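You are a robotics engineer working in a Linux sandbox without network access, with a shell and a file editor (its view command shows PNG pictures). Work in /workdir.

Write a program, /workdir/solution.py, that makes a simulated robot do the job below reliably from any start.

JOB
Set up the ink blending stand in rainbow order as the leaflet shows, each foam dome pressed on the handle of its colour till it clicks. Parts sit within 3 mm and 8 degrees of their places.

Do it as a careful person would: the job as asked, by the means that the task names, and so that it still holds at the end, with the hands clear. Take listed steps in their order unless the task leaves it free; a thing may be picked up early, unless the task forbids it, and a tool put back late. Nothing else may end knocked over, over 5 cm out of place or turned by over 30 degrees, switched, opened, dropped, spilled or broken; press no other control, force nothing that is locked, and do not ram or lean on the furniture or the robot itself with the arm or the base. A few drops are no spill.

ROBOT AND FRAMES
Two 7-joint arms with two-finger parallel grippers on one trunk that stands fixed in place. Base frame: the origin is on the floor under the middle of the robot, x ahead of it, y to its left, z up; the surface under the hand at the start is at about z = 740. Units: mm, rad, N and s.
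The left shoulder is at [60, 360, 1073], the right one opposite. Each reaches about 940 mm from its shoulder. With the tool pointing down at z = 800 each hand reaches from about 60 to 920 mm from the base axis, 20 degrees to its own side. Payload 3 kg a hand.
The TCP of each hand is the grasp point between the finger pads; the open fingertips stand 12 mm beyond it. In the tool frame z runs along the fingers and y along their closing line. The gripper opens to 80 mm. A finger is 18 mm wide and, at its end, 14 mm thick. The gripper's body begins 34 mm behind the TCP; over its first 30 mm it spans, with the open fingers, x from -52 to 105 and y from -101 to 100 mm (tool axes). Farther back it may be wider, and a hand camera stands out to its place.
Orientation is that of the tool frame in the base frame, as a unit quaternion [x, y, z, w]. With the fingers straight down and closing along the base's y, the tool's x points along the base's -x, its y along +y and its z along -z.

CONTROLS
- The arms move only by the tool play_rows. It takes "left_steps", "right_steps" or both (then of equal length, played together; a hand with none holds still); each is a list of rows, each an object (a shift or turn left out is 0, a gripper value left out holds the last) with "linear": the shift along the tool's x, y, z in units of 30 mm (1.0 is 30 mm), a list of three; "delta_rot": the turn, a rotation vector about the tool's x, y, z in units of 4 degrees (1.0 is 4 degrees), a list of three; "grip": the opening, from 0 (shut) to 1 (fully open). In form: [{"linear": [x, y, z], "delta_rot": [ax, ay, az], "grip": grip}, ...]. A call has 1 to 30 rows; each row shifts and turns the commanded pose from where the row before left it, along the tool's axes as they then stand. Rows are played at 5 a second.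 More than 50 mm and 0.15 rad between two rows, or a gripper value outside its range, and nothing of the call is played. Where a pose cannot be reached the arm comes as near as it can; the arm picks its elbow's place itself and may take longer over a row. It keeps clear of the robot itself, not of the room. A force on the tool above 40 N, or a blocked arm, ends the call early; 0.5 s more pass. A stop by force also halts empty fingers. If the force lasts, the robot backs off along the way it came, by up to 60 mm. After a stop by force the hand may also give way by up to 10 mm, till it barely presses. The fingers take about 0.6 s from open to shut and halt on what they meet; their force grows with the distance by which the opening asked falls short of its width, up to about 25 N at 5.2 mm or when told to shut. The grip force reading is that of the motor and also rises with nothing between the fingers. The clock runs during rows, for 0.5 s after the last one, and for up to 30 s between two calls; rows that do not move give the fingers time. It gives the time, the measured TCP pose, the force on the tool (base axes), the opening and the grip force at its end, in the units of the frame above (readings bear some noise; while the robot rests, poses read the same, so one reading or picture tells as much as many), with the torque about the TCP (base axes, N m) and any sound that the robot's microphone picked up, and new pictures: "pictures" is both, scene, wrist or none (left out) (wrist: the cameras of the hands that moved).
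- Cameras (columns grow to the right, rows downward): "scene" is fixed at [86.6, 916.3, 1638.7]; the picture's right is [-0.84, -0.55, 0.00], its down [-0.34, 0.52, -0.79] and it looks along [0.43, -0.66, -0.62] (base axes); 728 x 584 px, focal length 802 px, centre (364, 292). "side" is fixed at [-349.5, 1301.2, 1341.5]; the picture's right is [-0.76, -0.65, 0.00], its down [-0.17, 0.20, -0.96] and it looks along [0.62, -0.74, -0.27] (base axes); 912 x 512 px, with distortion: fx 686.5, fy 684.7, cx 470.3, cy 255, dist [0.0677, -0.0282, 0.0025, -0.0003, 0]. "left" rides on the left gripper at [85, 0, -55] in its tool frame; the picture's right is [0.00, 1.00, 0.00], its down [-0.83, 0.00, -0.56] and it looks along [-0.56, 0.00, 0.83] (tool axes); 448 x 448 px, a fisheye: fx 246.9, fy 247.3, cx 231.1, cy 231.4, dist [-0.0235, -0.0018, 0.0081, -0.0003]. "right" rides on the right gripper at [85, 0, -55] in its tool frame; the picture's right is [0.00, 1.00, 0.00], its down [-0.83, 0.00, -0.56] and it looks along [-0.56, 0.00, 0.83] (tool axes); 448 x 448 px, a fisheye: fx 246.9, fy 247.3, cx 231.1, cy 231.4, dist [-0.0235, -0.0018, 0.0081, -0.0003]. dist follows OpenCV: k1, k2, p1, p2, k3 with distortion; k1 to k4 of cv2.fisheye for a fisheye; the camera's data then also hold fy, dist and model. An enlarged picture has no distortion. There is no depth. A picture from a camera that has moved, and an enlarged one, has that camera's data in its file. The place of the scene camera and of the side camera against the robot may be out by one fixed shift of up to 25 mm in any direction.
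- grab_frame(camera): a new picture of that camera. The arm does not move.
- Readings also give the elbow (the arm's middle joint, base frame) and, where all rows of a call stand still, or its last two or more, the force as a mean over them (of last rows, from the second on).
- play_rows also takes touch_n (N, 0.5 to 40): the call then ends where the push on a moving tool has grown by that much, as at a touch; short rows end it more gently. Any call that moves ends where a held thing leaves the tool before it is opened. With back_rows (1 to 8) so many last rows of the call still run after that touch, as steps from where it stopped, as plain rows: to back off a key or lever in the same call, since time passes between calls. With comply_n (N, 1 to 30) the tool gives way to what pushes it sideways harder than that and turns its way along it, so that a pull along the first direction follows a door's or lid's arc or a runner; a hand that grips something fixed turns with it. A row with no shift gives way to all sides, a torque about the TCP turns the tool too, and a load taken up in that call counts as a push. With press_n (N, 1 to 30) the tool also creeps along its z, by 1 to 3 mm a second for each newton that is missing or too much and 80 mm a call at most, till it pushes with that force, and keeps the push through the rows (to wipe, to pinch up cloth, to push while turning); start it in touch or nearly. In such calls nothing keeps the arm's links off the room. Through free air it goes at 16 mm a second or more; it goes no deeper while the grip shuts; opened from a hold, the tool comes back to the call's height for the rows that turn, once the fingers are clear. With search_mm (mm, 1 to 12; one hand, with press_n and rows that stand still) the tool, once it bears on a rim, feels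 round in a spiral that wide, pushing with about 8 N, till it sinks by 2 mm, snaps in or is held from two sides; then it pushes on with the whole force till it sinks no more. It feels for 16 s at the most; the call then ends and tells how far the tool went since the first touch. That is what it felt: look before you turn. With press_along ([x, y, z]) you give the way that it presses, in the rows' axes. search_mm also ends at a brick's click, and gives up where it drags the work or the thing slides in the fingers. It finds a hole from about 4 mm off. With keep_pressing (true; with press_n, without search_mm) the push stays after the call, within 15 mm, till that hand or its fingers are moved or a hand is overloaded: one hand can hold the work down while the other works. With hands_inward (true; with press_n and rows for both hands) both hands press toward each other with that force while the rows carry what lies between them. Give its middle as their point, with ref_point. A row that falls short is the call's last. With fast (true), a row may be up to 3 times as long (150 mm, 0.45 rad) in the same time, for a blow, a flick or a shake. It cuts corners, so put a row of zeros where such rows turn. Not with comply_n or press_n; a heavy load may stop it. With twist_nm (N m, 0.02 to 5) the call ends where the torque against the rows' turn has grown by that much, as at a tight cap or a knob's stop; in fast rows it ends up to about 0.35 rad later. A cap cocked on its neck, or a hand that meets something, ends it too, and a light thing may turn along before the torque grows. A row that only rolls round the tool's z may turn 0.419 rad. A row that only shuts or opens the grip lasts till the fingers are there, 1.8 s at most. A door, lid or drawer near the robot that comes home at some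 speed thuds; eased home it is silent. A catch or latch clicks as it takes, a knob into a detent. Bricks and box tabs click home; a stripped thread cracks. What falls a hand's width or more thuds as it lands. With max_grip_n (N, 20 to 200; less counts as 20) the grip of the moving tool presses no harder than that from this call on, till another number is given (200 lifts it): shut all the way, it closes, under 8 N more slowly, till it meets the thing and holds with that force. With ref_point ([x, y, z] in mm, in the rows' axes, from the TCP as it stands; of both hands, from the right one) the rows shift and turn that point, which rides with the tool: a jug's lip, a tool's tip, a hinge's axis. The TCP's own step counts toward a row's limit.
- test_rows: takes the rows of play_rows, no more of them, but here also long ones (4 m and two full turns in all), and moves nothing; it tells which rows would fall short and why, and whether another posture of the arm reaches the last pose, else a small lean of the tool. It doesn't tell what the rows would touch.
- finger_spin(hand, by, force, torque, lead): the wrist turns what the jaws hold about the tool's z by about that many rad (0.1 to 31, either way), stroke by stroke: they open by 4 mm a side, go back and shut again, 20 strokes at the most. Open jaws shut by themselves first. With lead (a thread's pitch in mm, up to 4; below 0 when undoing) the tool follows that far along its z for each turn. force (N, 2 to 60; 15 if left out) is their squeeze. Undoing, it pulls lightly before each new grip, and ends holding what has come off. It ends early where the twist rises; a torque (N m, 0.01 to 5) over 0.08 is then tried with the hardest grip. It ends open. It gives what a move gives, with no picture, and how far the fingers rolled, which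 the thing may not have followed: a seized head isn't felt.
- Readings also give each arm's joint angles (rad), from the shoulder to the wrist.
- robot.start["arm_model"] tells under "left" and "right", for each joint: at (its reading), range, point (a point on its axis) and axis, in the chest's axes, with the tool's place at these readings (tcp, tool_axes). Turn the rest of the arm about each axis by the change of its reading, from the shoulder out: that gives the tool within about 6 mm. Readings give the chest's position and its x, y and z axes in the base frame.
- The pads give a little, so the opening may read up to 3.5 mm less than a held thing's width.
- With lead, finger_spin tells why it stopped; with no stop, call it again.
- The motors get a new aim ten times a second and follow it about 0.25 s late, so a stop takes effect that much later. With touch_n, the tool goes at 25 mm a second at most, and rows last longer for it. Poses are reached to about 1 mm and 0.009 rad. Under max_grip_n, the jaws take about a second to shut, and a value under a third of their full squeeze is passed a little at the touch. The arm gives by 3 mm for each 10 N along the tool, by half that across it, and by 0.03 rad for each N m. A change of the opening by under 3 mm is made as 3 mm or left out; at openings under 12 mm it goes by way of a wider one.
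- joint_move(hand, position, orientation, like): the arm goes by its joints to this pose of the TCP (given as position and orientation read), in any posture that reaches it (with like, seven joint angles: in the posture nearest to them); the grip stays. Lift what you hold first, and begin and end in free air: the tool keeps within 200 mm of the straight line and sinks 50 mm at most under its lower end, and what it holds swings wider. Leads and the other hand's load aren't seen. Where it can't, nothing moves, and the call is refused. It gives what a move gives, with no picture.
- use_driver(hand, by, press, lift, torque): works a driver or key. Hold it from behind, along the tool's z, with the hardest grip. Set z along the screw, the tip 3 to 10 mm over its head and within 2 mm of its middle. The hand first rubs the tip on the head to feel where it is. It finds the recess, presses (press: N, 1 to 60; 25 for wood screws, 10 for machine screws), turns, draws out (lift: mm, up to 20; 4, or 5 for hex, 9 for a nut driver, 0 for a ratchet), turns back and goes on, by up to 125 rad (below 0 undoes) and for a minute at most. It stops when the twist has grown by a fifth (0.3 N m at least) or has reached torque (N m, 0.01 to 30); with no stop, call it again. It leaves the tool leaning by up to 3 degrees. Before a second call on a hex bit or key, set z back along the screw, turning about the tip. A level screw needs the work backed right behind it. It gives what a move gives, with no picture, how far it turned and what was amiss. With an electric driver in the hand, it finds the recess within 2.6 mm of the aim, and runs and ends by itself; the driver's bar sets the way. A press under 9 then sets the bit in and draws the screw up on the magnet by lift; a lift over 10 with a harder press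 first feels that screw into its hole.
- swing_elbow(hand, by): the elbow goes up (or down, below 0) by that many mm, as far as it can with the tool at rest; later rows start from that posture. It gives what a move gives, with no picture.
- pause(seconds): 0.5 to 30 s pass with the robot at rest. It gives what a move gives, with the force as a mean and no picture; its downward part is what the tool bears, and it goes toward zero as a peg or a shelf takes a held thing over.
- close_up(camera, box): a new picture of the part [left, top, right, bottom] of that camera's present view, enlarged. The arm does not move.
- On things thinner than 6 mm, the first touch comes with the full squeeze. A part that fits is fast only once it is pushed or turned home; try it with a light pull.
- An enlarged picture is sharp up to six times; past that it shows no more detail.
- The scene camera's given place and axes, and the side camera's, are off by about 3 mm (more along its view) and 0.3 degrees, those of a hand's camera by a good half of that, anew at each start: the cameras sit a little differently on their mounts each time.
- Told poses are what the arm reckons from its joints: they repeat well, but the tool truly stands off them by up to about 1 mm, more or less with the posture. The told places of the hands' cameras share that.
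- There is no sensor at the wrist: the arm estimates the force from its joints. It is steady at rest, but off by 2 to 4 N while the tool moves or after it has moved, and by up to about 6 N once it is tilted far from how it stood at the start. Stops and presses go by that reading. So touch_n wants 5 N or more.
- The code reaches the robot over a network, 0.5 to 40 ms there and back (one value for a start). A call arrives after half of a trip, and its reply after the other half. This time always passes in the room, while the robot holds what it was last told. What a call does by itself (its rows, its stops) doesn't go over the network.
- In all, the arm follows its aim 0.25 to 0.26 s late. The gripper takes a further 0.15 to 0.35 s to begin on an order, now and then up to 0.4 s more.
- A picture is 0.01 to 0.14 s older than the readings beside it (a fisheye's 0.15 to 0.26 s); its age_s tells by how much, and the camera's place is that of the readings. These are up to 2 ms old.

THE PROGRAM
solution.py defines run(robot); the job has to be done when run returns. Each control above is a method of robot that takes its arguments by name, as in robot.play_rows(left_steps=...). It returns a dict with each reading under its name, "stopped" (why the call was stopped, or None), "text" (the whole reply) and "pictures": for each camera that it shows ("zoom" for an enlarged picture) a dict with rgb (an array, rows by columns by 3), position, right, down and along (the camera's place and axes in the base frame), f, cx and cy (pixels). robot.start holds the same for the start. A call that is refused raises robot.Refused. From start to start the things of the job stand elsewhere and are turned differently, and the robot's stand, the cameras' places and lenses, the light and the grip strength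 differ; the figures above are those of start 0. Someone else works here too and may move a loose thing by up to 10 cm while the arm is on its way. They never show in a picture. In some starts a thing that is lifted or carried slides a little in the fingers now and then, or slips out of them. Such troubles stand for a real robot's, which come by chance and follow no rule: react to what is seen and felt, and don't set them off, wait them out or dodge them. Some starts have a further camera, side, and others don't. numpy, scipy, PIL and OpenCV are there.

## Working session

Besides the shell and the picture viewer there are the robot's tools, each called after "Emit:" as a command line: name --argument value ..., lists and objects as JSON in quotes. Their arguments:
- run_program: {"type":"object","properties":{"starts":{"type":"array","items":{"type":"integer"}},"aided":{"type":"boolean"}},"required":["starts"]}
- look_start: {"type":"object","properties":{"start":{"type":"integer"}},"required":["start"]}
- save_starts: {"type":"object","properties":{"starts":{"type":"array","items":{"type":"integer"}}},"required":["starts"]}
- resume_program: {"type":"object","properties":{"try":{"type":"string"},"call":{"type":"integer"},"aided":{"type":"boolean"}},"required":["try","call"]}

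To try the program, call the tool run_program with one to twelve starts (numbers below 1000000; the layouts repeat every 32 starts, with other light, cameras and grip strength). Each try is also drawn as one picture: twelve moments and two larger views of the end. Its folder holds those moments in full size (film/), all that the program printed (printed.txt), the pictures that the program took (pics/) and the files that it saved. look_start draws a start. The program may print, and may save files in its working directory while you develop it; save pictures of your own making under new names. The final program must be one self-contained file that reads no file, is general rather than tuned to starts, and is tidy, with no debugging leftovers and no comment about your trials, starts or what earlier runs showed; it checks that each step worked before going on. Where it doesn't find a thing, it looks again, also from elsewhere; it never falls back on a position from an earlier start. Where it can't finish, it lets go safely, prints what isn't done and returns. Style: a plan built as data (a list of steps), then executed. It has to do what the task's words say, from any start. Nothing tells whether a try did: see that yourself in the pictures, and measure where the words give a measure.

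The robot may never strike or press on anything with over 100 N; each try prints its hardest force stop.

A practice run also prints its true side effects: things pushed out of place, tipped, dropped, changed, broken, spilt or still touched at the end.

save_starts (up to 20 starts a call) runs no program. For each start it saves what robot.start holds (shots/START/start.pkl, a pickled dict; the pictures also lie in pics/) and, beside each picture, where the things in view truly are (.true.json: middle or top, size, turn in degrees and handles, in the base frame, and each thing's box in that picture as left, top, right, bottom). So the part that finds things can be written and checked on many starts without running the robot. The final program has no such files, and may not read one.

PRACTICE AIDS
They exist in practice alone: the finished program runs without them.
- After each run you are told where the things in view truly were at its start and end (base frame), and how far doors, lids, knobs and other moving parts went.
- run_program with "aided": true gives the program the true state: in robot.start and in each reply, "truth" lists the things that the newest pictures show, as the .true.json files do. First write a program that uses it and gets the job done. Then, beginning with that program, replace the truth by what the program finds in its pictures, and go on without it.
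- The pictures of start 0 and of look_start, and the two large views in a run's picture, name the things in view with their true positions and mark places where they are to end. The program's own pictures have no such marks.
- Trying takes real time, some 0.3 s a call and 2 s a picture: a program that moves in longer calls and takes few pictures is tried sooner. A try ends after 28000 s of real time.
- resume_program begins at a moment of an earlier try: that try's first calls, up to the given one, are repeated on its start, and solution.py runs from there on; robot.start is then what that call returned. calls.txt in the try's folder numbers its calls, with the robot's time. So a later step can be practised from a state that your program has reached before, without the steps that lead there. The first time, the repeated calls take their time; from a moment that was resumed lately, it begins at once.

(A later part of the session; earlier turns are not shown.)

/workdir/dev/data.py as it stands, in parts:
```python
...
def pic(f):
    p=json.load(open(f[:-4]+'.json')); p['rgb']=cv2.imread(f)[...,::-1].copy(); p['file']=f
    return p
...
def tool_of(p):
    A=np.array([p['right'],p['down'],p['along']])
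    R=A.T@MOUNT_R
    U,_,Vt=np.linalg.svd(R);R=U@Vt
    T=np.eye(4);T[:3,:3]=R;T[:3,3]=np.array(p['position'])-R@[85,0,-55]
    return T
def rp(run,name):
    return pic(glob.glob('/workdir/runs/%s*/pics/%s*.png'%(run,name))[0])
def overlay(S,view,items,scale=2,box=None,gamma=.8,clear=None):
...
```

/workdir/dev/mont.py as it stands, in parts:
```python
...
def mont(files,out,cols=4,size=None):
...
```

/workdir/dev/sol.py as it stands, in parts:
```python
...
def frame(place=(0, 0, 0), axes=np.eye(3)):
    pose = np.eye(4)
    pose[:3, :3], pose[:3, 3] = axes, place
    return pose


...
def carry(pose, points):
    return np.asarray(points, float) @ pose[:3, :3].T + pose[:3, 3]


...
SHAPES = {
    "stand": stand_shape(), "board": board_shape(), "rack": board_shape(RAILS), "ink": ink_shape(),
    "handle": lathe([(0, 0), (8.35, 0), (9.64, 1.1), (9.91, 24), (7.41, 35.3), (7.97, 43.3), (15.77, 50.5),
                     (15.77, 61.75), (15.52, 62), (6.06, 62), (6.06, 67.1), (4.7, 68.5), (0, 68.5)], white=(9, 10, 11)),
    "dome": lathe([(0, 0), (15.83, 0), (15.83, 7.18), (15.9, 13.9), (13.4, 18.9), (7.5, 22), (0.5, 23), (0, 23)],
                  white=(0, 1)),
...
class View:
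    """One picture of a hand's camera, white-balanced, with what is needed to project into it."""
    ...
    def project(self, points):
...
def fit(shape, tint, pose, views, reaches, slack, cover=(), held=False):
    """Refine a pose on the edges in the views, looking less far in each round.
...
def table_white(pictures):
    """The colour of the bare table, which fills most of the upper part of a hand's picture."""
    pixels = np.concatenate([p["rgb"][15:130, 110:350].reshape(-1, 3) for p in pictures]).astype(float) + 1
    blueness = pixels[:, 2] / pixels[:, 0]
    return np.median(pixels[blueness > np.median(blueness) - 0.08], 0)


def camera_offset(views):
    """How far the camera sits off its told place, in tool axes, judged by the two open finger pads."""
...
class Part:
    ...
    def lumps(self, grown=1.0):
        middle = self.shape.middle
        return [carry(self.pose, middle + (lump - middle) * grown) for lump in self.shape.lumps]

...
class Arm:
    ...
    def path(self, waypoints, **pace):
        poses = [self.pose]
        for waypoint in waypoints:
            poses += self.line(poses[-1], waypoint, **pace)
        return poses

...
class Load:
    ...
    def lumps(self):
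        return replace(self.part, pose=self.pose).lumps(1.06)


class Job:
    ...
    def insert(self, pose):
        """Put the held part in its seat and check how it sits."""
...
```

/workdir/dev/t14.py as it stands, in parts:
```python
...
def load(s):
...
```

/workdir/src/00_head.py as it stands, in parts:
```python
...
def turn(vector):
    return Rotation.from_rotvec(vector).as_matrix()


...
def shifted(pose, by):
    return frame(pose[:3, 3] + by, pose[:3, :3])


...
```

```bash
cd /workdir && for s in 2 4 9; do echo "== $s"; cut -c1-150 runs/012_start$s/printed.txt | awk '/red dome t/{n++} n>=1' | head -44; done; cat dev/mont.py; ls runs/012_start3/pics | head -60 | tr '\n' ' '
```

```text
== 2
red dome t 58.8 real 111
    grasp right c1.1 [599.0, -456.0, 763.0] tilt 2 roll -107 bend 23 o43 direct
    neighbour purple ink [674.3, -443.1, 746.1] -> [674.9, -451.7, 770.0]
    seen red dome [598.7, -455.9, 749.9] tilt 0.2 sup 1.0 moved 2.1
    grasp right c0.3 [599.0, -456.0, 764.0] tilt 0 roll -109 bend 22 o43 direct
    seen red dome [598.8, -455.9, 749.3] tilt 0.0 sup 1.0 moved 0.7
    at grasp [-0.3, 0.1, -0.7]
    shut 21.0 44.0
    hold [2.7, 0.1, 12.2] axis [-3.1, -0.5] was [-0.1, 0.3, 13.8] sup 0.86 w 21.0
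    place right c5.5 [453.0, -29.0, 822.0] tilt 3 roll -107 bend 23 o0
    stand [0.4, 0.4, -0.3] sup 0.94
    place right c5.1 [453.0, -29.0, 822.0] tilt 3 roll -107 bend 23 o0
    hold [3.2, 0.1, 11.9] axis [-3.4, -0.5] was [2.7, 0.1, 12.2] sup 0.89 w 21.0
    handle [[0.5, -0.2, 0.6], [0.7, -0.6, 62.6]] sup 0.73
    place right c5.1 [454.0, -30.0, 822.0] tilt 3 roll -107 bend 23 o0
    over rim [0.3, -0.1, 9.3]
      press 5 [0.2, 0.6, 8.4] [0.6, 2.8, 7.9] 30.1 44.1
      press 3.5 [1.1, 1.8, 8.3] [0.5, 0.2, 17.6] 30.1 43.9
      press 2 [1.4, 1.2, 7.6] [-1.0, 1.1, 31.0] 30.1 43.8
    in seat [1.4, 1.2, 7.6] F [-1.0, 1.1, 31.0] click False w 30.1
Setback: the right arm did not get there: out of reach
red dome t 92.2 real 177
    grasp right c0.4 [453.0, -28.0, 832.0] tilt 0 roll -110 bend 26 o43 direct
    seen red dome [451.2, -27.8, 799.4] tilt 16.0 sup 0.83 moved 18.4
    grasp right c2.2 [448.0, -26.0, 813.0] tilt 16 roll -125 bend 14 o43 direct
    seen red dome [450.5, -27.5, 794.1] tilt 6.2 sup 0.71 moved 5.4
    grasp left c1.5 [451.0, -27.0, 809.0] tilt 0 roll 19 bend 27 o43 direct
    seen red dome [451.5, -27.4, 794.6] tilt 5.4 sup 0.7 moved 1.1
    grasp left c1.1 [452.0, -27.0, 809.0] tilt 0 roll 18 bend 27 o43 direct
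    seen red dome [451.6, -27.5, 791.3] tilt 1.7 sup 0.71 moved 3.3
    at grasp [0.8, -0.1, 1.9]
    shut 30.8 43.6
    hold [6.5, -0.9, 10.9] axis [-4.7, 2.9] was [0.4, -1.1, 16.5] sup 0.72 w 30.4
    place left c5.9 [454.0, -34.0, 822.0] tilt 5 roll 24 bend 21 o0
    stand [0.4, -0.3, -0.8] sup 0.71
    place left c5.1 [454.0, -34.0, 821.0] tilt 5 roll 24 bend 21 o0
    hold [8.2, -0.3, 10.3] axis [-7.2, 2.5] was [6.5, -0.9, 10.9] sup 0.71 w 30.4
    handle [[3.5, 3.9, 0.2], [-0.6, -1.3, 61.8]] sup 0.05
Setback: the red handle cannot be made out
    place None
    place None
Setback: there is no place for the red dome as it is held
    place None
    place None
== 4
red dome t 51.6 real 91
    grasp right c1.2 [545.0, -447.0, 760.0] tilt 9 roll -79 bend 10 o43 direct
    seen red dome [547.8, -448.1, 746.9] tilt 15.4 sup 1.0 moved 4.2
    grasp right c2.4 [544.0, -448.0, 761.0] tilt 15 roll -77 bend -8 o43 direct
    seen red dome [549.1, -448.1, 746.8] tilt 23.1 sup 0.98 moved 1.3
    at grasp [0.2, -0.6, 0.5]
    shut 22.5 22.8
    hold [2.7, 0.2, 13.7] axis [1.3, -5.7] was [-0.2, 1.9, 15.4] sup 0.84 w 22.5
    place right c6.0 [495.0, -145.0, 823.0] tilt 6 roll -79 bend 30 o0
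    stand [0.9, -0.3, -1.3] sup 0.97
    place right c5.2 [496.0, -145.0, 822.0] tilt 6 roll -79 bend 30 o0
    hold [2.7, 1.0, 13.4] axis [1.2, -7.0] was [2.7, 0.2, 13.7] sup 0.87 w 22.5
    handle [[-1.5, 0.3, 0.8], [-0.1, 0.3, 62.8]] sup 0.7
    place right c5.4 [496.0, -146.0, 823.0] tilt 6 roll -77 bend 30 o0
    hold [2.2, 0.5, 13.6] axis [1.4, -7.0] was [2.7, 1.0, 13.4] sup 0.89 w 22.5
    handle [[-0.8, 0.1, 1.4], [-0.2, -0.0, 63.4]] sup 0.73
    place right c5.4 [495.0, -146.0, 824.0] tilt 7 roll -73 bend 30 o0
    hold [2.9, 1.1, 14.0] axis [1.3, -6.6] was [2.2, 0.5, 13.6] sup 0.86 w 22.5
    handle [[-1.1, 0.2, 1.3], [-0.8, 0.2, 63.3]] sup 0.68
    place right c5.4 [495.0, -146.0, 824.0] tilt 6 roll -70 bend 29 o0
    hold [2.5, 0.3, 13.9] axis [1.3, -6.7] was [2.9, 1.1, 14.0] sup 0.86 w 22.5
    handle [[-1.8, -0.1, 1.5], [-0.7, 0.1, 63.4]] sup 0.68
    place right c5.4 [495.0, -145.0, 824.0] tilt 6 roll -67 bend 29 o0
    hold [2.4, 0.4, 13.8] axis [1.4, -5.9] was [2.5, 0.3, 13.9] sup 0.82 w 22.5
    handle [[-1.4, 0.1, 1.4], [-0.4, 0.3, 63.4]] sup 0.68
Setback: the red dome cannot be lined up with its seat
    place right c1.2 [450.0, 14.0, 757.0] tilt 6 roll -66 bend 26 o0
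    hold [2.6, 0.6, 13.9] axis [1.9, -7.3] was [2.4, 0.4, 13.8] sup 0.86 w 22.5
red dome t 91.7 real 173
    grasp left c0.5 [448.0, 12.0, 758.0] tilt 0 roll 32 bend 18 o43 direct
    seen red dome [448.7, 12.1, 740.6] tilt 0.2 sup 1.0 moved 2.7
    grasp left c0.1 [449.0, 12.0, 755.0] tilt 0 roll 33 bend 18 o43 direct
    seen red dome [448.8, 11.9, 739.4] tilt 0.2 sup 1.0 moved 1.2
    at grasp [0.2, -0.2, 0.3]
    shut 22.3 24.1
    hold [2.4, -0.0, 13.1] axis [-2.1, -0.1] was [0.3, -0.0, 14.7] sup 0.88 w 22.3
    place left c4.7 [493.0, -148.0, 823.0] tilt 2 roll 26 bend 38 o0
    stand [-1.0, -1.2, 0.1] sup 0.65
    place left c4.1 [493.0, -149.0, 823.0] tilt 2 roll 26 bend 38 o0
    hold [2.5, -0.1, 13.2] axis [-2.0, 0.3] was [2.4, -0.0, 13.1] sup 0.85 w 22.3
    handle [[-1.1, 0.8, 0.4], [-0.4, 0.2, 62.4]] sup 0.77
    place left c4.1 [492.0, -149.0, 823.0] tilt 1 roll 26 bend 38 o0
    over rim [0.2, -0.1, 9.1]
      press 5 [-0.3, -0.2, 7.6] [0.0, -0.4, 4.9] 30.7 24.2
== 9
red dome t 58.6 real 109
    grasp right c0.6 [565.0, -557.0, 763.0] tilt 3 roll -27 bend 25 o43 direct
    neighbour green ink [632.6, -447.0, 748.4] -> [631.4, -447.6, 748.9]
    seen red dome [562.9, -557.5, 750.2] tilt 0.5 sup 1.0 moved 2.2
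    grasp right c0.2 [563.0, -558.0, 765.0] tilt 0 roll -27 bend 21 o43 direct
    seen red dome [562.5, -557.8, 749.9] tilt 0.3 sup 1.0 moved 0.6
    at grasp [-0.5, 0.3, 0.4]
    shut 26.8 5.7
    hold [1.0, 0.3, 14.1] axis [-1.6, -0.8] was [-0.4, -0.1, 14.9] sup 0.84 w 26.8
    place right c0.2 [644.0, -55.0, 824.0] tilt 1 roll -26 bend 37 o0
    stand [0.5, -0.2, -0.7] sup 0.99
    place right c0.1 [645.0, -55.0, 824.0] tilt 1 roll -26 bend 37 o0
    hold [0.9, 0.0, 14.0] axis [-1.7, -0.0] was [1.0, 0.3, 14.1] sup 0.84 w 26.8
    handle [[0.7, -1.3, 1.0], [-0.1, -0.3, 63.0]] sup 0.71
    place right c0.2 [644.0, -55.0, 824.0] tilt 1 roll -25 bend 37 o0
    over rim [0.4, 0.7, 9.5]
      press 5 [-0.5, 0.5, 7.9] [-0.9, 0.8, 5.5] 30.7 21.5
      press 3.5 [1.0, 0.7, 7.4] [-1.7, 1.6, 12.5] 30.7 21.5
      press 2 [1.1, 0.6, 4.2] [-0.5, -0.2, 17.0] 30.7 21.2
      press 0.5 [0.5, 1.1, 4.3] [-0.1, -0.6, 21.5] 30.7 20.8
      press -1 [1.4, 0.9, 3.3] [-0.9, 0.4, 29.2] 30.7 20.9
    in seat [1.4, 0.9, 3.3] F [-0.9, 0.4, 29.2] click False w 30.7
Setback: the right arm did not get there: out of reach
red dome t 96.2 real 182
    grasp right c0.0 [646.0, -55.0, 828.0] tilt 0 roll -25 bend 40 o43 direct
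    seen red dome [643.9, -56.4, 812.2] tilt 1.0 sup 1.0 moved 2.9
    grasp left c0.0 [644.0, -56.0, 827.0] tilt 0 roll 25 bend 48 o43 direct
    seen red dome [642.8, -56.2, 811.7] tilt 0.9 sup 1.0 moved 1.2
    grasp left c0.1 [643.0, -56.0, 826.0] tilt 0 roll 26 bend 48 o43 direct
    seen red dome [642.7, -56.2, 811.1] tilt 0.7 sup 1.0 moved 0.6
    at grasp [0.2, 0.2, -0.0]
    shut 30.9 23.6
    hold [1.4, 0.0, 13.8] axis [-1.6, -0.6] was [-0.1, -0.3, 14.6] sup 0.79 w 30.9
    place left c4.4 [645.0, -56.0, 824.0] tilt 1 roll 29 bend 45 o0
    stand [-1.5, -0.5, -1.1] sup 0.81
    place left c4.1 [644.0, -57.0, 823.0] tilt 1 roll 29 bend 45 o0
    hold [1.4, 0.1, 13.6] axis [-1.3, -0.5] was [1.4, 0.0, 13.8] sup 0.85 w 30.9
    handle [[0.1, -0.1, 0.6], [0.7, -0.1, 62.6]] sup 0.73
    place left c4.2 [644.0, -58.0, 823.0] tilt 1 roll 31 bend 46 o0
    over rim [0.1, 0.0, 9.8]
      press 5 [1.3, -0.5, 8.6] [0.0, -0.4, 6.9] 30.9 23.6
      press 3.5 [0.8, -0.8, 8.3] [0.2, 0.8, 13.9] 30.9 23.7
      press 2 [0.6, -1.3, 5.1] [0.8, -0.9, 18.9] 30.9 23.5
      press 0.5 [0.6, -0.9, 5.0] [0.8, -2.4, 27.0] 30.9 23.9
import sys,cv2,numpy as np,os,glob
def mont(files,out,cols=4,size=None):
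    ims=[]
    for f in files:
        im=cv2.imread(f) if isinstance(f,str) else f
        if size: 
            s=size/max(im.shape[:2]); im=cv2.resize(im,None,fx=s,fy=s,interpolation=cv2.INTER_AREA if s<1 else cv2.INTER_CUBIC)
        im=im.copy()
        if isinstance(f,str): cv2.putText(im,os.path.basename(f)[:-4],(4,14),0,.45,(0,0,255),1)
        ims.append(im)
    H=max(i.shape[0] for i in ims);W=max(i.shape[1] for i in ims)
    rows=(len(ims)+cols-1)//cols
    M=np.zeros((H*rows,W*min(cols,len(ims)),3),np.uint8)
    for k,i in enumerate(ims): M[k//cols*H:k//cols*H+i.shape[0],k%cols*W:k%cols*W+i.shape[1]]=i
    cv2.imwrite(out,M)
if __name__=='__main__':
    # mont.py run cols size names...
    d=glob.glob('/workdir/runs/%s*'%sys.argv[1])[0]
    fs=[]
    for n in sys.argv[4:]: fs+=sorted(glob.glob(d+'/pics/%s*.png'%n))+sorted(glob.glob(d+'/%s*.png'%n))
    mont(fs,'/workdir/pics/z.png',int(sys.argv[2]),int(sys.argv[3]) or None)
000_left.json 000_left.png 000_right.json 000_right.png 000_scene.json 000_scene.png 000_side.json 000_side.png 001_left.json 001_left.png 001_right.json 001_right.png 002_left.json 002_left.png 002_right.json 002_right.png 003_left.json 003_left.png 003_right.json 003_right.png 005_left.json 005_left.png 005_right.json 005_right.png 006_left.json 006_left.png 006_right.json 006_right.png 007_left.json 007_left.png 007_right.json 007_right.png 013_left.json 013_left.png 014_zoom.json 014_zoom.png 018_zoom.json 018_zoom.png 027_zoom.json 027_zoom.png 031_left.json 031_left.png 034_zoom.json 034_zoom.png 045_zoom.json 045_zoom.png 050_right.json 050_right.png 051_zoom.json 051_zoom.png 055_zoom.json 055_zoom.png 061_zoom.json 061_zoom.png 065_right.json 065_right.png 068_zoom.json 068_zoom.png 074_zoom.json 074_zoom.png 
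```

```bash
cd /workdir && sed -n 60,95p runs/012_start3/calls.txt | cut -c1-150; ls runs/012_start3/pics/*zoom.png | tr '\n' ' ' | sed 's#runs/012_start3/pics/##g'; python3 dev/mont.py 012_start3 3 440 068_zoom 074_zoom 078_zoom 082_zoom
```

```text
60 82.3 s play_rows
61 82.3 s close_up
62 84.1 s play_rows
63 85.8 s play_rows
64 87.5 s play_rows
65 87.5 s close_up
66 89.5 s play_rows
67 91.2 s play_rows
68 93.1 s play_rows
69 93.1 s close_up
70 94.7 s play_rows
71 96.0 s play_rows
72 97.3 s play_rows
73 98.9 s play_rows
74 100.7 s play_rows
75 100.7 s close_up
76 105.5 s play_rows
77 105.5 s test_rows
78 110.0 s play_rows
79 110.1 s grab_frame
80 110.1 s close_up
81 110.2 s test_rows
82 112.0 s play_rows
83 112.0 s close_up
84 113.1 s play_rows
85 114.3 s play_rows
86 115.4 s play_rows
87 116.5 s play_rows
88 118.8 s play_rows
89 120.0 s play_rows
90 122.1 s play_rows
91 122.1 s close_up
92 122.2 s test_rows
93 123.9 s play_rows
94 123.9 s grab_frame
95 124.0 s test_rows
014_zoom.png 018_zoom.png 027_zoom.png 034_zoom.png 045_zoom.png 051_zoom.png 055_zoom.png 061_zoom.png 068_zoom.png 074_zoom.png 079_zoom.png 084_zoom.png 091_zoom.png 097_zoom.png 101_zoom.png 110_zoom.png 117_zoom.png 134_zoom.png 138_zoom.png 144_zoom.png 150_zoom.png 168_zoom.png 171_zoom.png 177_zoom.png 183_zoom.png 
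```

```bash
cd /workdir && python3 dev/mont.py 012_start3 3 448 068_zoom 074_zoom 079_zoom 084_zoom 091_zoom
```

```text
(no output)
```

View /workdir/pics/z.png

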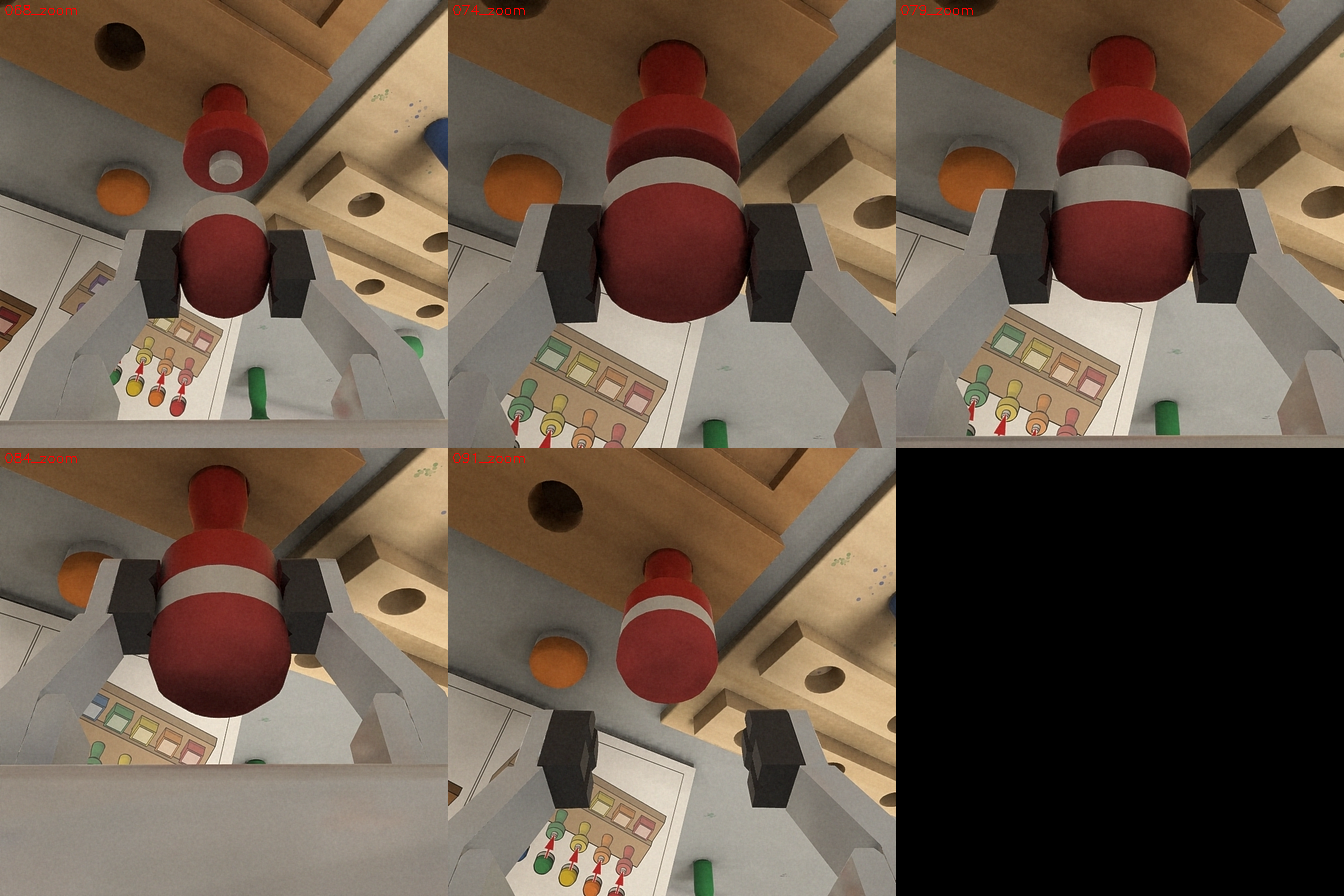

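```bash
cd /workdir && cat dev/data.py; cat runs/012_start3/pics/074_zoom.json; echo; ls shots/0/pics 2>/dev/null | head; python3 - <<'E'
import json
d=json.load(open('/workdir/shots/0/pics/'+[f for f in __import__('os').listdir('/workdir/shots/0/pics') if 'true' in f][0]))
print(json.dumps(d)[:700])
E
for s in 2 4 6 9 0; do echo "== $s: $(ls runs/012_start$s/pics/*zoom.png | sed 's#.*/##; s/_zoom.png//' | tr '\n' ' ')"; done
```

```text
import json,glob,re,cv2,numpy as np,os
def pic(f):
    p=json.load(open(f[:-4]+'.json')); p['rgb']=cv2.imread(f)[...,::-1].copy(); p['file']=f
    return p
def survey_runs():
    return sorted(glob.glob('/workdir/runs/009_*')+glob.glob('/workdir/runs/010_*'),key=lambda d:int(d.split('start')[1]))
def start_of(d): return int(d.split('start')[-1])
def survey(d):
    out=[]
    for f in sorted(glob.glob(d+'/pics/*.png')):
        b=os.path.basename(f)
        if b[:3]!='000' and ('left' in b or 'right' in b): out.append((b[4:-4],pic(f)))
    return out
COL='red orange yellow green blue purple'.split()
def truth(s):
    s=s%32
    T={}
    best=None
    for f in glob.glob('/workdir/shots/%d/pics/*.true.json'%s):
        t=json.load(open(f))['things']
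        if best is None or len(t)>len(best): best=t
    n={}
    for t in best:
        k=t['name'].split()[-1]
        i=n.get(k,0); n[k]=i+1
        T[(k,COL[i]) if k!='stand' else 'stand']=t
    return T

MOUNT_R=np.array([[0,1,0],[-.8272,0,-.5619],[-.5619,0,.8272]])
def tool_of(p):
    A=np.array([p['right'],p['down'],p['along']])
    R=A.T@MOUNT_R
    U,_,Vt=np.linalg.svd(R);R=U@Vt
    T=np.eye(4);T[:3,:3]=R;T[:3,3]=np.array(p['position'])-R@[85,0,-55]
    return T
def rp(run,name):
    return pic(glob.glob('/workdir/runs/%s*/pics/%s*.png'%(run,name))[0])
def overlay(S,view,items,scale=2,box=None,gamma=.8,clear=None):
    im=(np.clip(view.picture['rgb'][...,::-1]/255.,0,1)**gamma*255).astype(np.uint8)
    cl=view.open if clear is None else clear
    im=(im*(.6+.4*cl[...,None])).astype(np.uint8)
    x0,y0,x1,y1=box or (0,0,im.shape[1],im.shape[0])
    im=cv2.warpAffine(im,np.array([[scale,0,-(x0-.5)*scale-.5],[0,scale,-(y0-.5)*scale-.5]],float),(int((x1-x0)*scale),int((y1-y0)*scale)),flags=cv2.INTER_CUBIC)
    for shape,pose in items:
        P,n,c=shape.edges(pose,view.eye)
        for (u,v),k in zip((view.project(P)-[x0,y0])*scale,c):
            if -9<u<3000 and -9<v<3000: cv2.circle(im,(int((u-.5)*16),int((v-.5)*16)),20,(255,0,255) if k else (255,255,0),-1,cv2.LINE_AA,4)
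    return im
{"position": [586.8, -2.2, 885.1], "right": [-0.5321, 0.8466, -0.0107], "down": [0.6835, 0.437, 0.5847], "along": [0.4997, 0.3037, -0.8112], "f": 467.9, "cx": 220.0, "cy": 75.2, "age_s": 0.224}
000_left.json
000_left.png
000_left.true.json
000_right.json
000_right.png
000_right.true.json
000_scene.json
000_scene.png
000_scene.true.json
000_side.json
{"time_s": 0.0, "things": [{"name": "blending stand", "centre": [571.0, -97.0, 754.0], "size": [330.0, 130.0, 28.0], "yaw": 179.0, "tilt": 0, "foot_top_z": [740.0, 768.0], "box": [491, 283, 627, 335]}, {"name": "blending ink", "centre": [870.0, -477.0, 752.0], "size": [36.0, 36.0, 24.0], "yaw": -58.0, "tilt": 0, "foot_top_z": [740.0, 764.0], "box": [537, 252, 549, 262]}, {"name": "blending handle", "centre": [625.0, 225.0, 783.0], "size": [32.0, 32.0, 68.0], "yaw": -137.0, "tilt": 0, "foot_top_z": [749.0, 817.0], "box": [448, 311, 462, 342]}, {"name": "blending ink", "centre": [615.0, -428.0, 761.0], "size": [36.0, 36.0, 24.0], "yaw": -30.0, "tilt": 0, "foot_top_z": [749.0, 773.0], "box": [5
== 2: 014 021 024 031 038 049 054 057 063 070 076 086 090 097 101 109 115 128 134 140 
== 4: 014 018 027 033 041 046 049 058 065 068 071 074 078 083 094 097 103 110 114 119 124 131 137 143 149 152 158 164 167 170 175 179 191 194 203 209 213 218 
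== 6: 014 018 026 033 036 047 053 057 063 066 074 084 088 094 098 103 113 116 126 132 139 143 147 156 159 166 172 
== 9: 013 020 023 033 039 049 053 057 063 070 078 082 092 098 101 110 117 121 126 137 143 146 156 162 167 172 182 187 190 195 198 207 213 221 225 
== 0: 013 017 026 034 042 050 053 062 068 071 075 078 089 093 097 098 104 111 114 120 124 134 137 143 150 153 160 165 168 177 184 188 197 200 207 213 218 226 229 238 244 249 257 261 267 273 278 
```

```bash
cd /workdir && cat > dev/lib.py <<'E'
import sys; sys.path.insert(0,'/workdir/dev')
import sol as S, numpy as np, cv2, glob, os, functools
from data import *
from mont import mont
np.set_printoptions(precision=2,suppress=True,linewidth=170)
@functools.cache
def calib(run):
    d=glob.glob('/workdir/runs/%s'%run)[0]
    out={}
    for side in ('left','right'):
        ps=[pic(f) for f in sorted(glob.glob(d+'/pics/00[1-9]_%s.png'%side))][:6]
        w=S.table_white(ps)
        out[side]=(S.camera_offset([S.View(p,tool_of(p),80,np.zeros(3),w) for p in ps]),w)
    return out
def V(run,name,side,opening):
    p=rp(run+'/',name) if False else pic(glob.glob('/workdir/runs/%s/pics/%s_*.png'%(run,name))[0])
    for k in ('position','right','down','along'): p[k]=np.array(p[k])
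    o,w=calib(run)[side]
    return S.View(p,tool_of(p),opening,o,w)
E
cat > dev/u1.py <<'E'
from lib import *
sets=[('012_start3','right','055','061','068','074',24.8,30.6),('012_start2','right','054','063','070','076',21,30.1),('012_start9','right','053','063','070','078',26.8,30.7),('012_start6','left','116','126','132','139',25,30.9)]
ims=[]
for run,side,pre,a,b,c,w,w2 in sets:
    print(run,calib(run)[side])
    for n,ww in ((a,w),(c,w2)):
        v=V(run,n,side,ww)
        pose=v.tool@S.frame((0,0,14.6),S.DOWN)
        m=v.project(S.carry(v.tool,[0,0,4]))
        r=v.focal[0]*0.27
        ims.append(overlay(S,v,[(S.SHAPES['dome'],pose)],scale=200/r,box=(m[0]-r,m[1]-r,m[0]+r,m[1]+r),clear=v.lens))
mont(ims,'/workdir/pics/z.png',4)
E
cd dev && python3 u1.py
```

```text
012_start3 (array([-0.19, -1.03, -0.38]), array([154., 150., 142.]))
012_start2 (array([-0.4 ,  0.21, -0.36]), array([160., 152., 145.]))
012_start9 (array([-3.31, -0.02,  3.44]), array([145., 143., 138.]))
012_start6 (array([-0.16,  1.18, -2.92]), array([163., 152., 139.]))
```

View /workdir/pics/z.png

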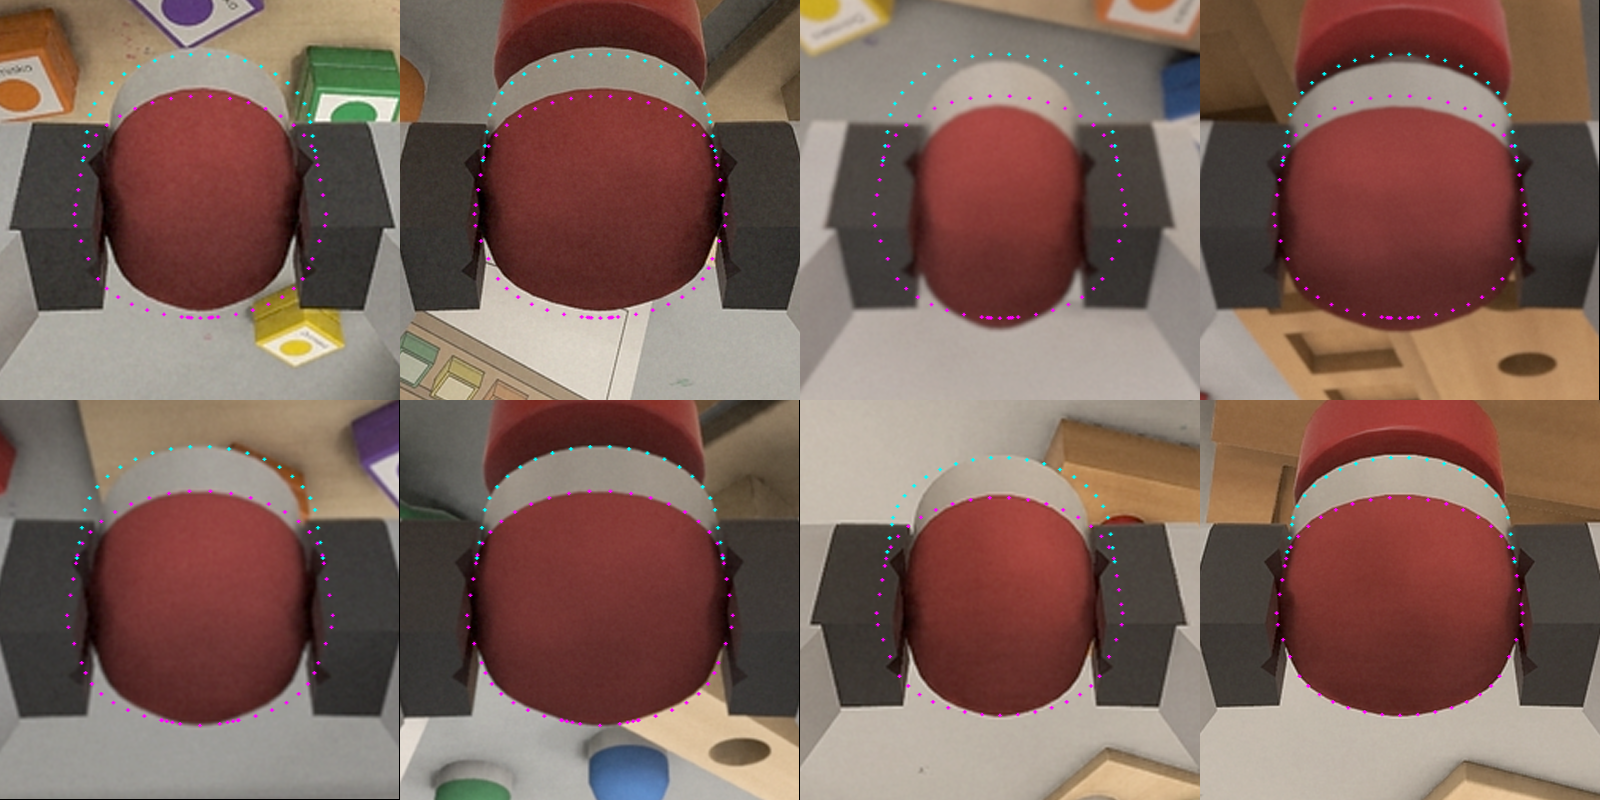

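```bash
cd /workdir && cut -c1-170 runs/012_start0/printed.txt | awk '/red dome t/{exit} {print}'
```

```text
ASK 25
red handle t 10.3 real 27
    grasp left c1.9 [625.0, 226.0, 812.0] tilt 9 roll 81 bend 42 o43 direct
    seen red handle [625.4, 226.0, 749.3] tilt 0.0 sup 0.98 moved 1.3
    grasp left c1.3 [625.0, 226.0, 811.0] tilt 10 roll 81 bend 42 o43 direct
    seen red handle [625.6, 225.6, 749.3] tilt 0.1 sup 0.98 moved 0.4
    at grasp [-0.1, -0.7, -0.5]
    shut 31.0 25.1
    hold [-10.9, 1.1, 59.7] axis [9.8, -0.8] was [-11.0, 0.6, 59.9] sup 0.95 w 31.0
    place left c1.4 [702.0, -133.0, 808.0] tilt 9 roll -116 bend 48 o0
    stand [-1.1, 0.5, 2.1] sup 0.81
    place left c0.2 [701.0, -132.0, 810.0] tilt 9 roll -116 bend 48 o0
    hold [-10.3, 0.9, 59.1] axis [10.0, -0.8] was [-10.9, 1.1, 59.7] sup 0.96 w 31.0
    stand [0.0, -0.1, 0.1] sup 0.7
    place left c0.4 [700.0, -132.0, 809.0] tilt 10 roll -118 bend 47 o0
    over rim [-0.1, 0.2, 23.3]
    in seat [-0.2, -0.4, 0.1] F [1.0, -0.7, -0.8] click False w 31.0
    stand [-0.8, -0.3, 0.2] sup 0.64
    result False [8.0, -2.2, 0.4] tilt 8.4 sup 0.74
red handle t 53.5 real 97
    grasp right c0.9 [700.0, -133.0, 809.0] tilt 8 roll -28 bend 52 o43 direct
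    seen red handle [699.3, -133.9, 747.5] tilt 0.8 sup 0.75 moved 8.8
    grasp right c0.7 [699.0, -134.0, 807.0] tilt 0 roll -30 bend 41 o43 direct
    seen red handle [699.3, -133.2, 746.2] tilt 0.7 sup 0.74 moved 1.4
    at grasp [0.3, 0.1, 0.1]
    shut 31.0 25.0
    hold [0.1, -0.3, 59.2] axis [-0.5, 0.1] was [0.5, -0.2, 60.2] sup 0.9 w 31.0
    place right c0.2 [699.0, -133.0, 809.0] tilt 0 roll -32 bend 40 o0
    stand [0.5, -0.3, -1.8] sup 0.61
    place right c0.0 [699.0, -134.0, 807.0] tilt 0 roll -32 bend 40 o0
    hold [0.8, -0.2, 58.2] axis [-0.2, 0.1] was [0.1, -0.3, 59.2] sup 0.99 w 31.0
    stand [0.0, 0.5, 0.2] sup 0.56
    place right c0.3 [700.0, -133.0, 806.0] tilt 0 roll -27 bend 41 o0
    hold [0.4, -0.5, 58.5] axis [-0.2, 0.1] was [0.8, -0.2, 58.2] sup 0.95 w 31.0
    stand [3.1, 3.8, -4.5] sup 0.89
    place right c0.2 [703.0, -129.0, 802.0] tilt 0 roll -25 bend 41 o0
    hold [0.6, -0.4, 57.9] axis [-0.1, 0.1] was [0.4, -0.5, 58.5] sup 0.95 w 31.0
    stand [-0.3, -0.6, 0.0] sup 0.89
    place right c0.3 [703.0, -129.0, 801.0] tilt 0 roll -21 bend 41 o0
    hold [0.1, -0.4, 58.8] axis [-0.4, 0.0] was [0.6, -0.4, 57.9] sup 0.93 w 31.0
    stand [0.3, 0.5, -1.0] sup 0.86
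    place right c0.2 [703.0, -128.0, 801.0] tilt 0 roll -23 bend 40 o0
    over rim [0.4, -0.3, 24.8]
    ! t 91.4 stopped in row 3 (right hand): the force on the tool changed by as much as was asked {} [-0.9, 0.4, 1.0]
    in seat [0.6, 0.2, 24.0] F [-0.9, 0.4, 1.0] click False w 31.0
    stand [-0.2, -0.1, 0.9] sup 0.9
    result False [-0.4, -0.9, -0.2] tilt 1.7 sup 0.0
red handle t 94.3 real 168
    grasp right c0.3 [704.0, -127.0, 803.0] tilt 1 roll -25 bend 43 o43 direct
    seen red handle [703.2, -128.3, 742.9] tilt 1.6 sup 0.0 moved 0.1
    hunted red handle [588.9, -278.1, 749.2] tilt 85.0 [np.float64(0.96), np.float64(0.95), np.float64(0.46)]
    grasp right c10.4 [579.0, -246.0, 760.0] tilt 43 roll 53 bend 36 o31
    neighbour orange ink [615.0, -427.9, 748.0] -> [614.2, -427.6, 748.6]
    seen red handle [588.2, -277.2, 749.5] tilt 83.1 sup 0.96 moved 1.2
    grasp left c8.8 [579.0, -244.0, 761.0] tilt 24 roll 23 bend 27 o31
    seen red handle [589.8, -277.4, 750.5] tilt 83.7 sup 0.98 moved 1.9
    grasp left c8.2 [580.0, -246.0, 761.0] tilt 23 roll 22 bend 23 o31
    seen red handle [589.8, -277.8, 750.9] tilt 83.6 sup 0.88 moved 0.5
    at grasp [-0.0, 0.7, 1.0]
    shut 18.6 24.6
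    hold [-25.3, -0.2, 22.9] axis [49.6, 0.6] was [-26.3, 0.6, 24.0] sup 1.0 w 18.6
    place left c2.2 [427.0, 78.0, 773.0] tilt 59 roll 22 bend 94 o0
    hold [-24.8, -0.1, 22.9] axis [49.6, 0.6] was [-25.3, -0.2, 22.9] sup 0.95 w 18.6
    ! t 145.7 stopped in row 6 (left hand): the force on the tool changed by as much as was asked {} [1.1, 0.3, 3.3]
red handle t 148.6 real 255
    grasp right c0.1 [425.0, 85.0, 801.0] tilt 0 roll -26 bend 29 o43 direct
    seen red handle [422.5, 84.2, 739.0] tilt 0.3 sup 0.99 moved 3.1
    grasp right c0.1 [423.0, 84.0, 799.0] tilt 0 roll -25 bend 28 o43 direct
    seen red handle [422.8, 84.0, 739.3] tilt 0.5 sup 0.98 moved 0.5
    at grasp [0.5, -0.3, -0.3]
    shut 31.0 24.3
    hold [-0.2, 0.8, 60.1] axis [-0.7, -1.4] was [0.1, 0.8, 59.9] sup 0.89 w 31.0
    place right c0.4 [702.0, -129.0, 803.0] tilt 1 roll -20 bend 39 o0
    stand [0.3, 1.4, -1.4] sup 0.89
    place right c0.1 [702.0, -128.0, 802.0] tilt 1 roll -20 bend 39 o0
    hold [0.1, -0.2, 66.0] axis [-0.9, -0.3] was [-0.2, 0.8, 60.1] sup 0.93 w 30.4
    stand [-0.0, -1.3, 0.4] sup 0.84
    place right c0.2 [702.0, -128.0, 808.0] tilt 0 roll -21 bend 40 o0
    hold [0.6, 0.1, 65.1] axis [-0.6, -0.2] was [0.1, -0.2, 66.0] sup 0.92 w 30.4
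    stand [-0.2, 0.6, 0.5] sup 0.9
    place right c0.1 [703.0, -128.0, 808.0] tilt 0 roll -20 bend 41 o0
    over rim [0.1, 0.3, 24.9]
    ! t 178.8 stopped in row 3 (right hand): the force on the tool changed by as much as was asked {} [-1.3, 0.9, 1.7]
    in seat [0.0, -0.1, 24.5] F [-1.3, 0.9, 1.7] click False w 30.4
    ! t 179.9  {'heard': 'thud'} [-1.4, 1.1, 1.4]
    stand [-0.1, 0.2, -0.4] sup 0.9
    result False [15.0, 9.9, 1.1] tilt 9.1 sup 0.0
```

```bash
cd /workdir && cat > dev/u2.py <<'E'
from lib import *
run='012_start0'
ims=[]
true=S.frame((571,-97,740),S.turn(S.Z*179*S.DEG))
for n,side,w in (('034','left',31),('042','left',44),('068','right',31),('071','right',31),('075','right',31),('188','right',31)):
    v=V(run,n,side,w)
    ims.append(overlay(S,v,[(S.SHAPES['stand'],true)],scale=1.15,clear=v.open))
print(calib(run))
mont(ims,'/workdir/pics/z.png',3)
E
cd dev && python3 u2.py
```

```text
{'left': (array([ 0.4 , -2.3 ,  0.93]), array([178., 175., 165.])), 'right': (array([-1.67, -0.47, -0.94]), array([154., 149., 138.]))}
```

View /workdir/pics/z.png

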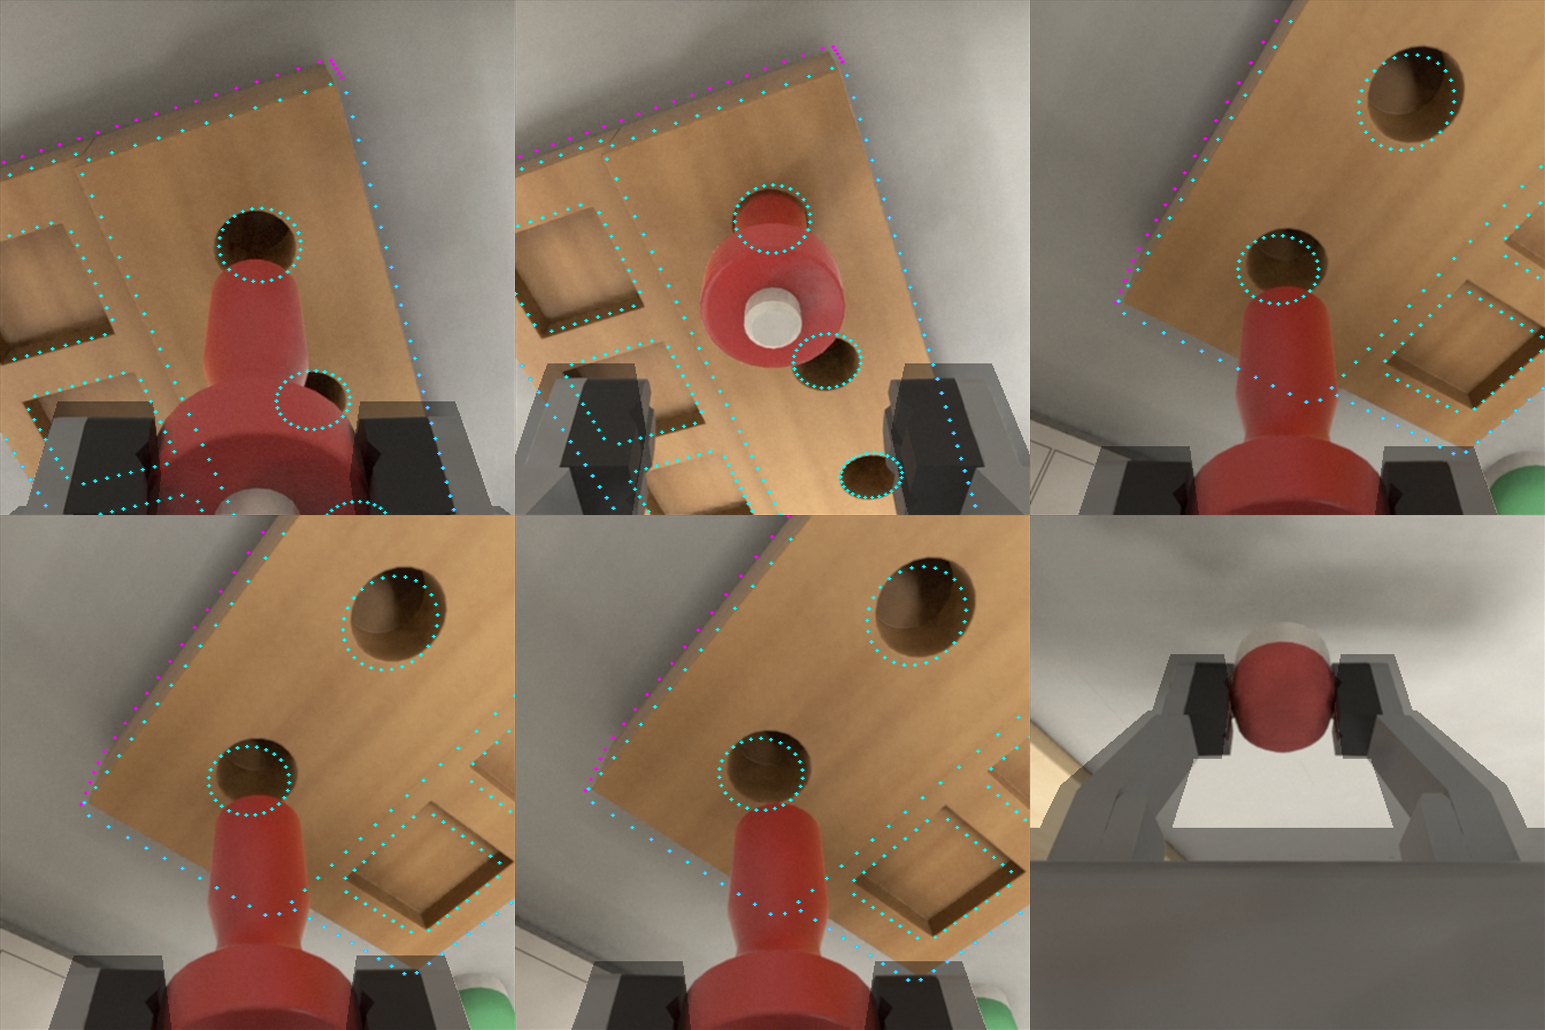

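```bash
cd /workdir && cat > dev/u3.py <<'E'
from lib import *
run='012_start0'
ims=[]
true=S.frame((571,-97,740),S.turn(S.Z*179*S.DEG))
for n,side,w in (('034','left',31),('071','right',31),('075','right',31)):
    v=V(run,n,side,w)
    h=S.Part('handle','red',v.tool@S.frame((0,0,59),S.DOWN))
    for start in (true,S.shifted(true,[4,5,-6])):
        p=start
        for k in range(3):
            p,sup=S.fit(S.SHAPES['stand'],'stand',p,[v],S.FINE,S.FLAT,h.lumps(1.06))
            print(n,S.carry(p,[-130,34,28])-S.carry(true,[-130,34,28]),np.degrees(np.arctan2(p[1,0],p[0,0])).round(2),round(sup,2))
        ims.append(overlay(S,v,[(S.SHAPES['stand'],p)],scale=1.15,clear=v.open))
mont(ims[::2]+ims[1::2],'/workdir/pics/z.png',3)
E
cd dev && python3 u3.py
```

```text
034 [-0.72  1.56 -0.94] 179.43 0.7
034 [-0.75  1.56 -1.01] 179.42 0.71
034 [-0.76  1.56 -1.04] 179.42 0.71
034 [ 5.26  1.46 -1.25] 179.27 0.48
034 [ 5.45  1.46 -1.02] 179.34 0.47
034 [ 5.48  1.47 -1.  ] 179.35 0.48
071 [-2.41  0.76 -1.53] 179.2 0.54
071 [-2.41  0.77 -1.53] 179.2 0.54
071 [-2.41  0.76 -1.52] 179.2 0.54
071 [ 1.05  5.56 -6.4 ] 179.28 0.89
071 [ 0.96  5.54 -6.27] 179.25 0.89
071 [ 0.93  5.53 -6.21] 179.25 0.89
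075 [-2.41  0.67 -1.31] 179.18 0.56
075 [-2.26  0.85 -1.53] 179.23 0.51
075 [ 0.4   4.71 -5.22] 179.32 0.89
075 [ 0.53  4.93 -5.54] 179.24 0.89
075 [ 0.44  4.89 -5.41] 179.24 0.89
075 [ 0.4   4.87 -5.36] 179.24 0.89
```

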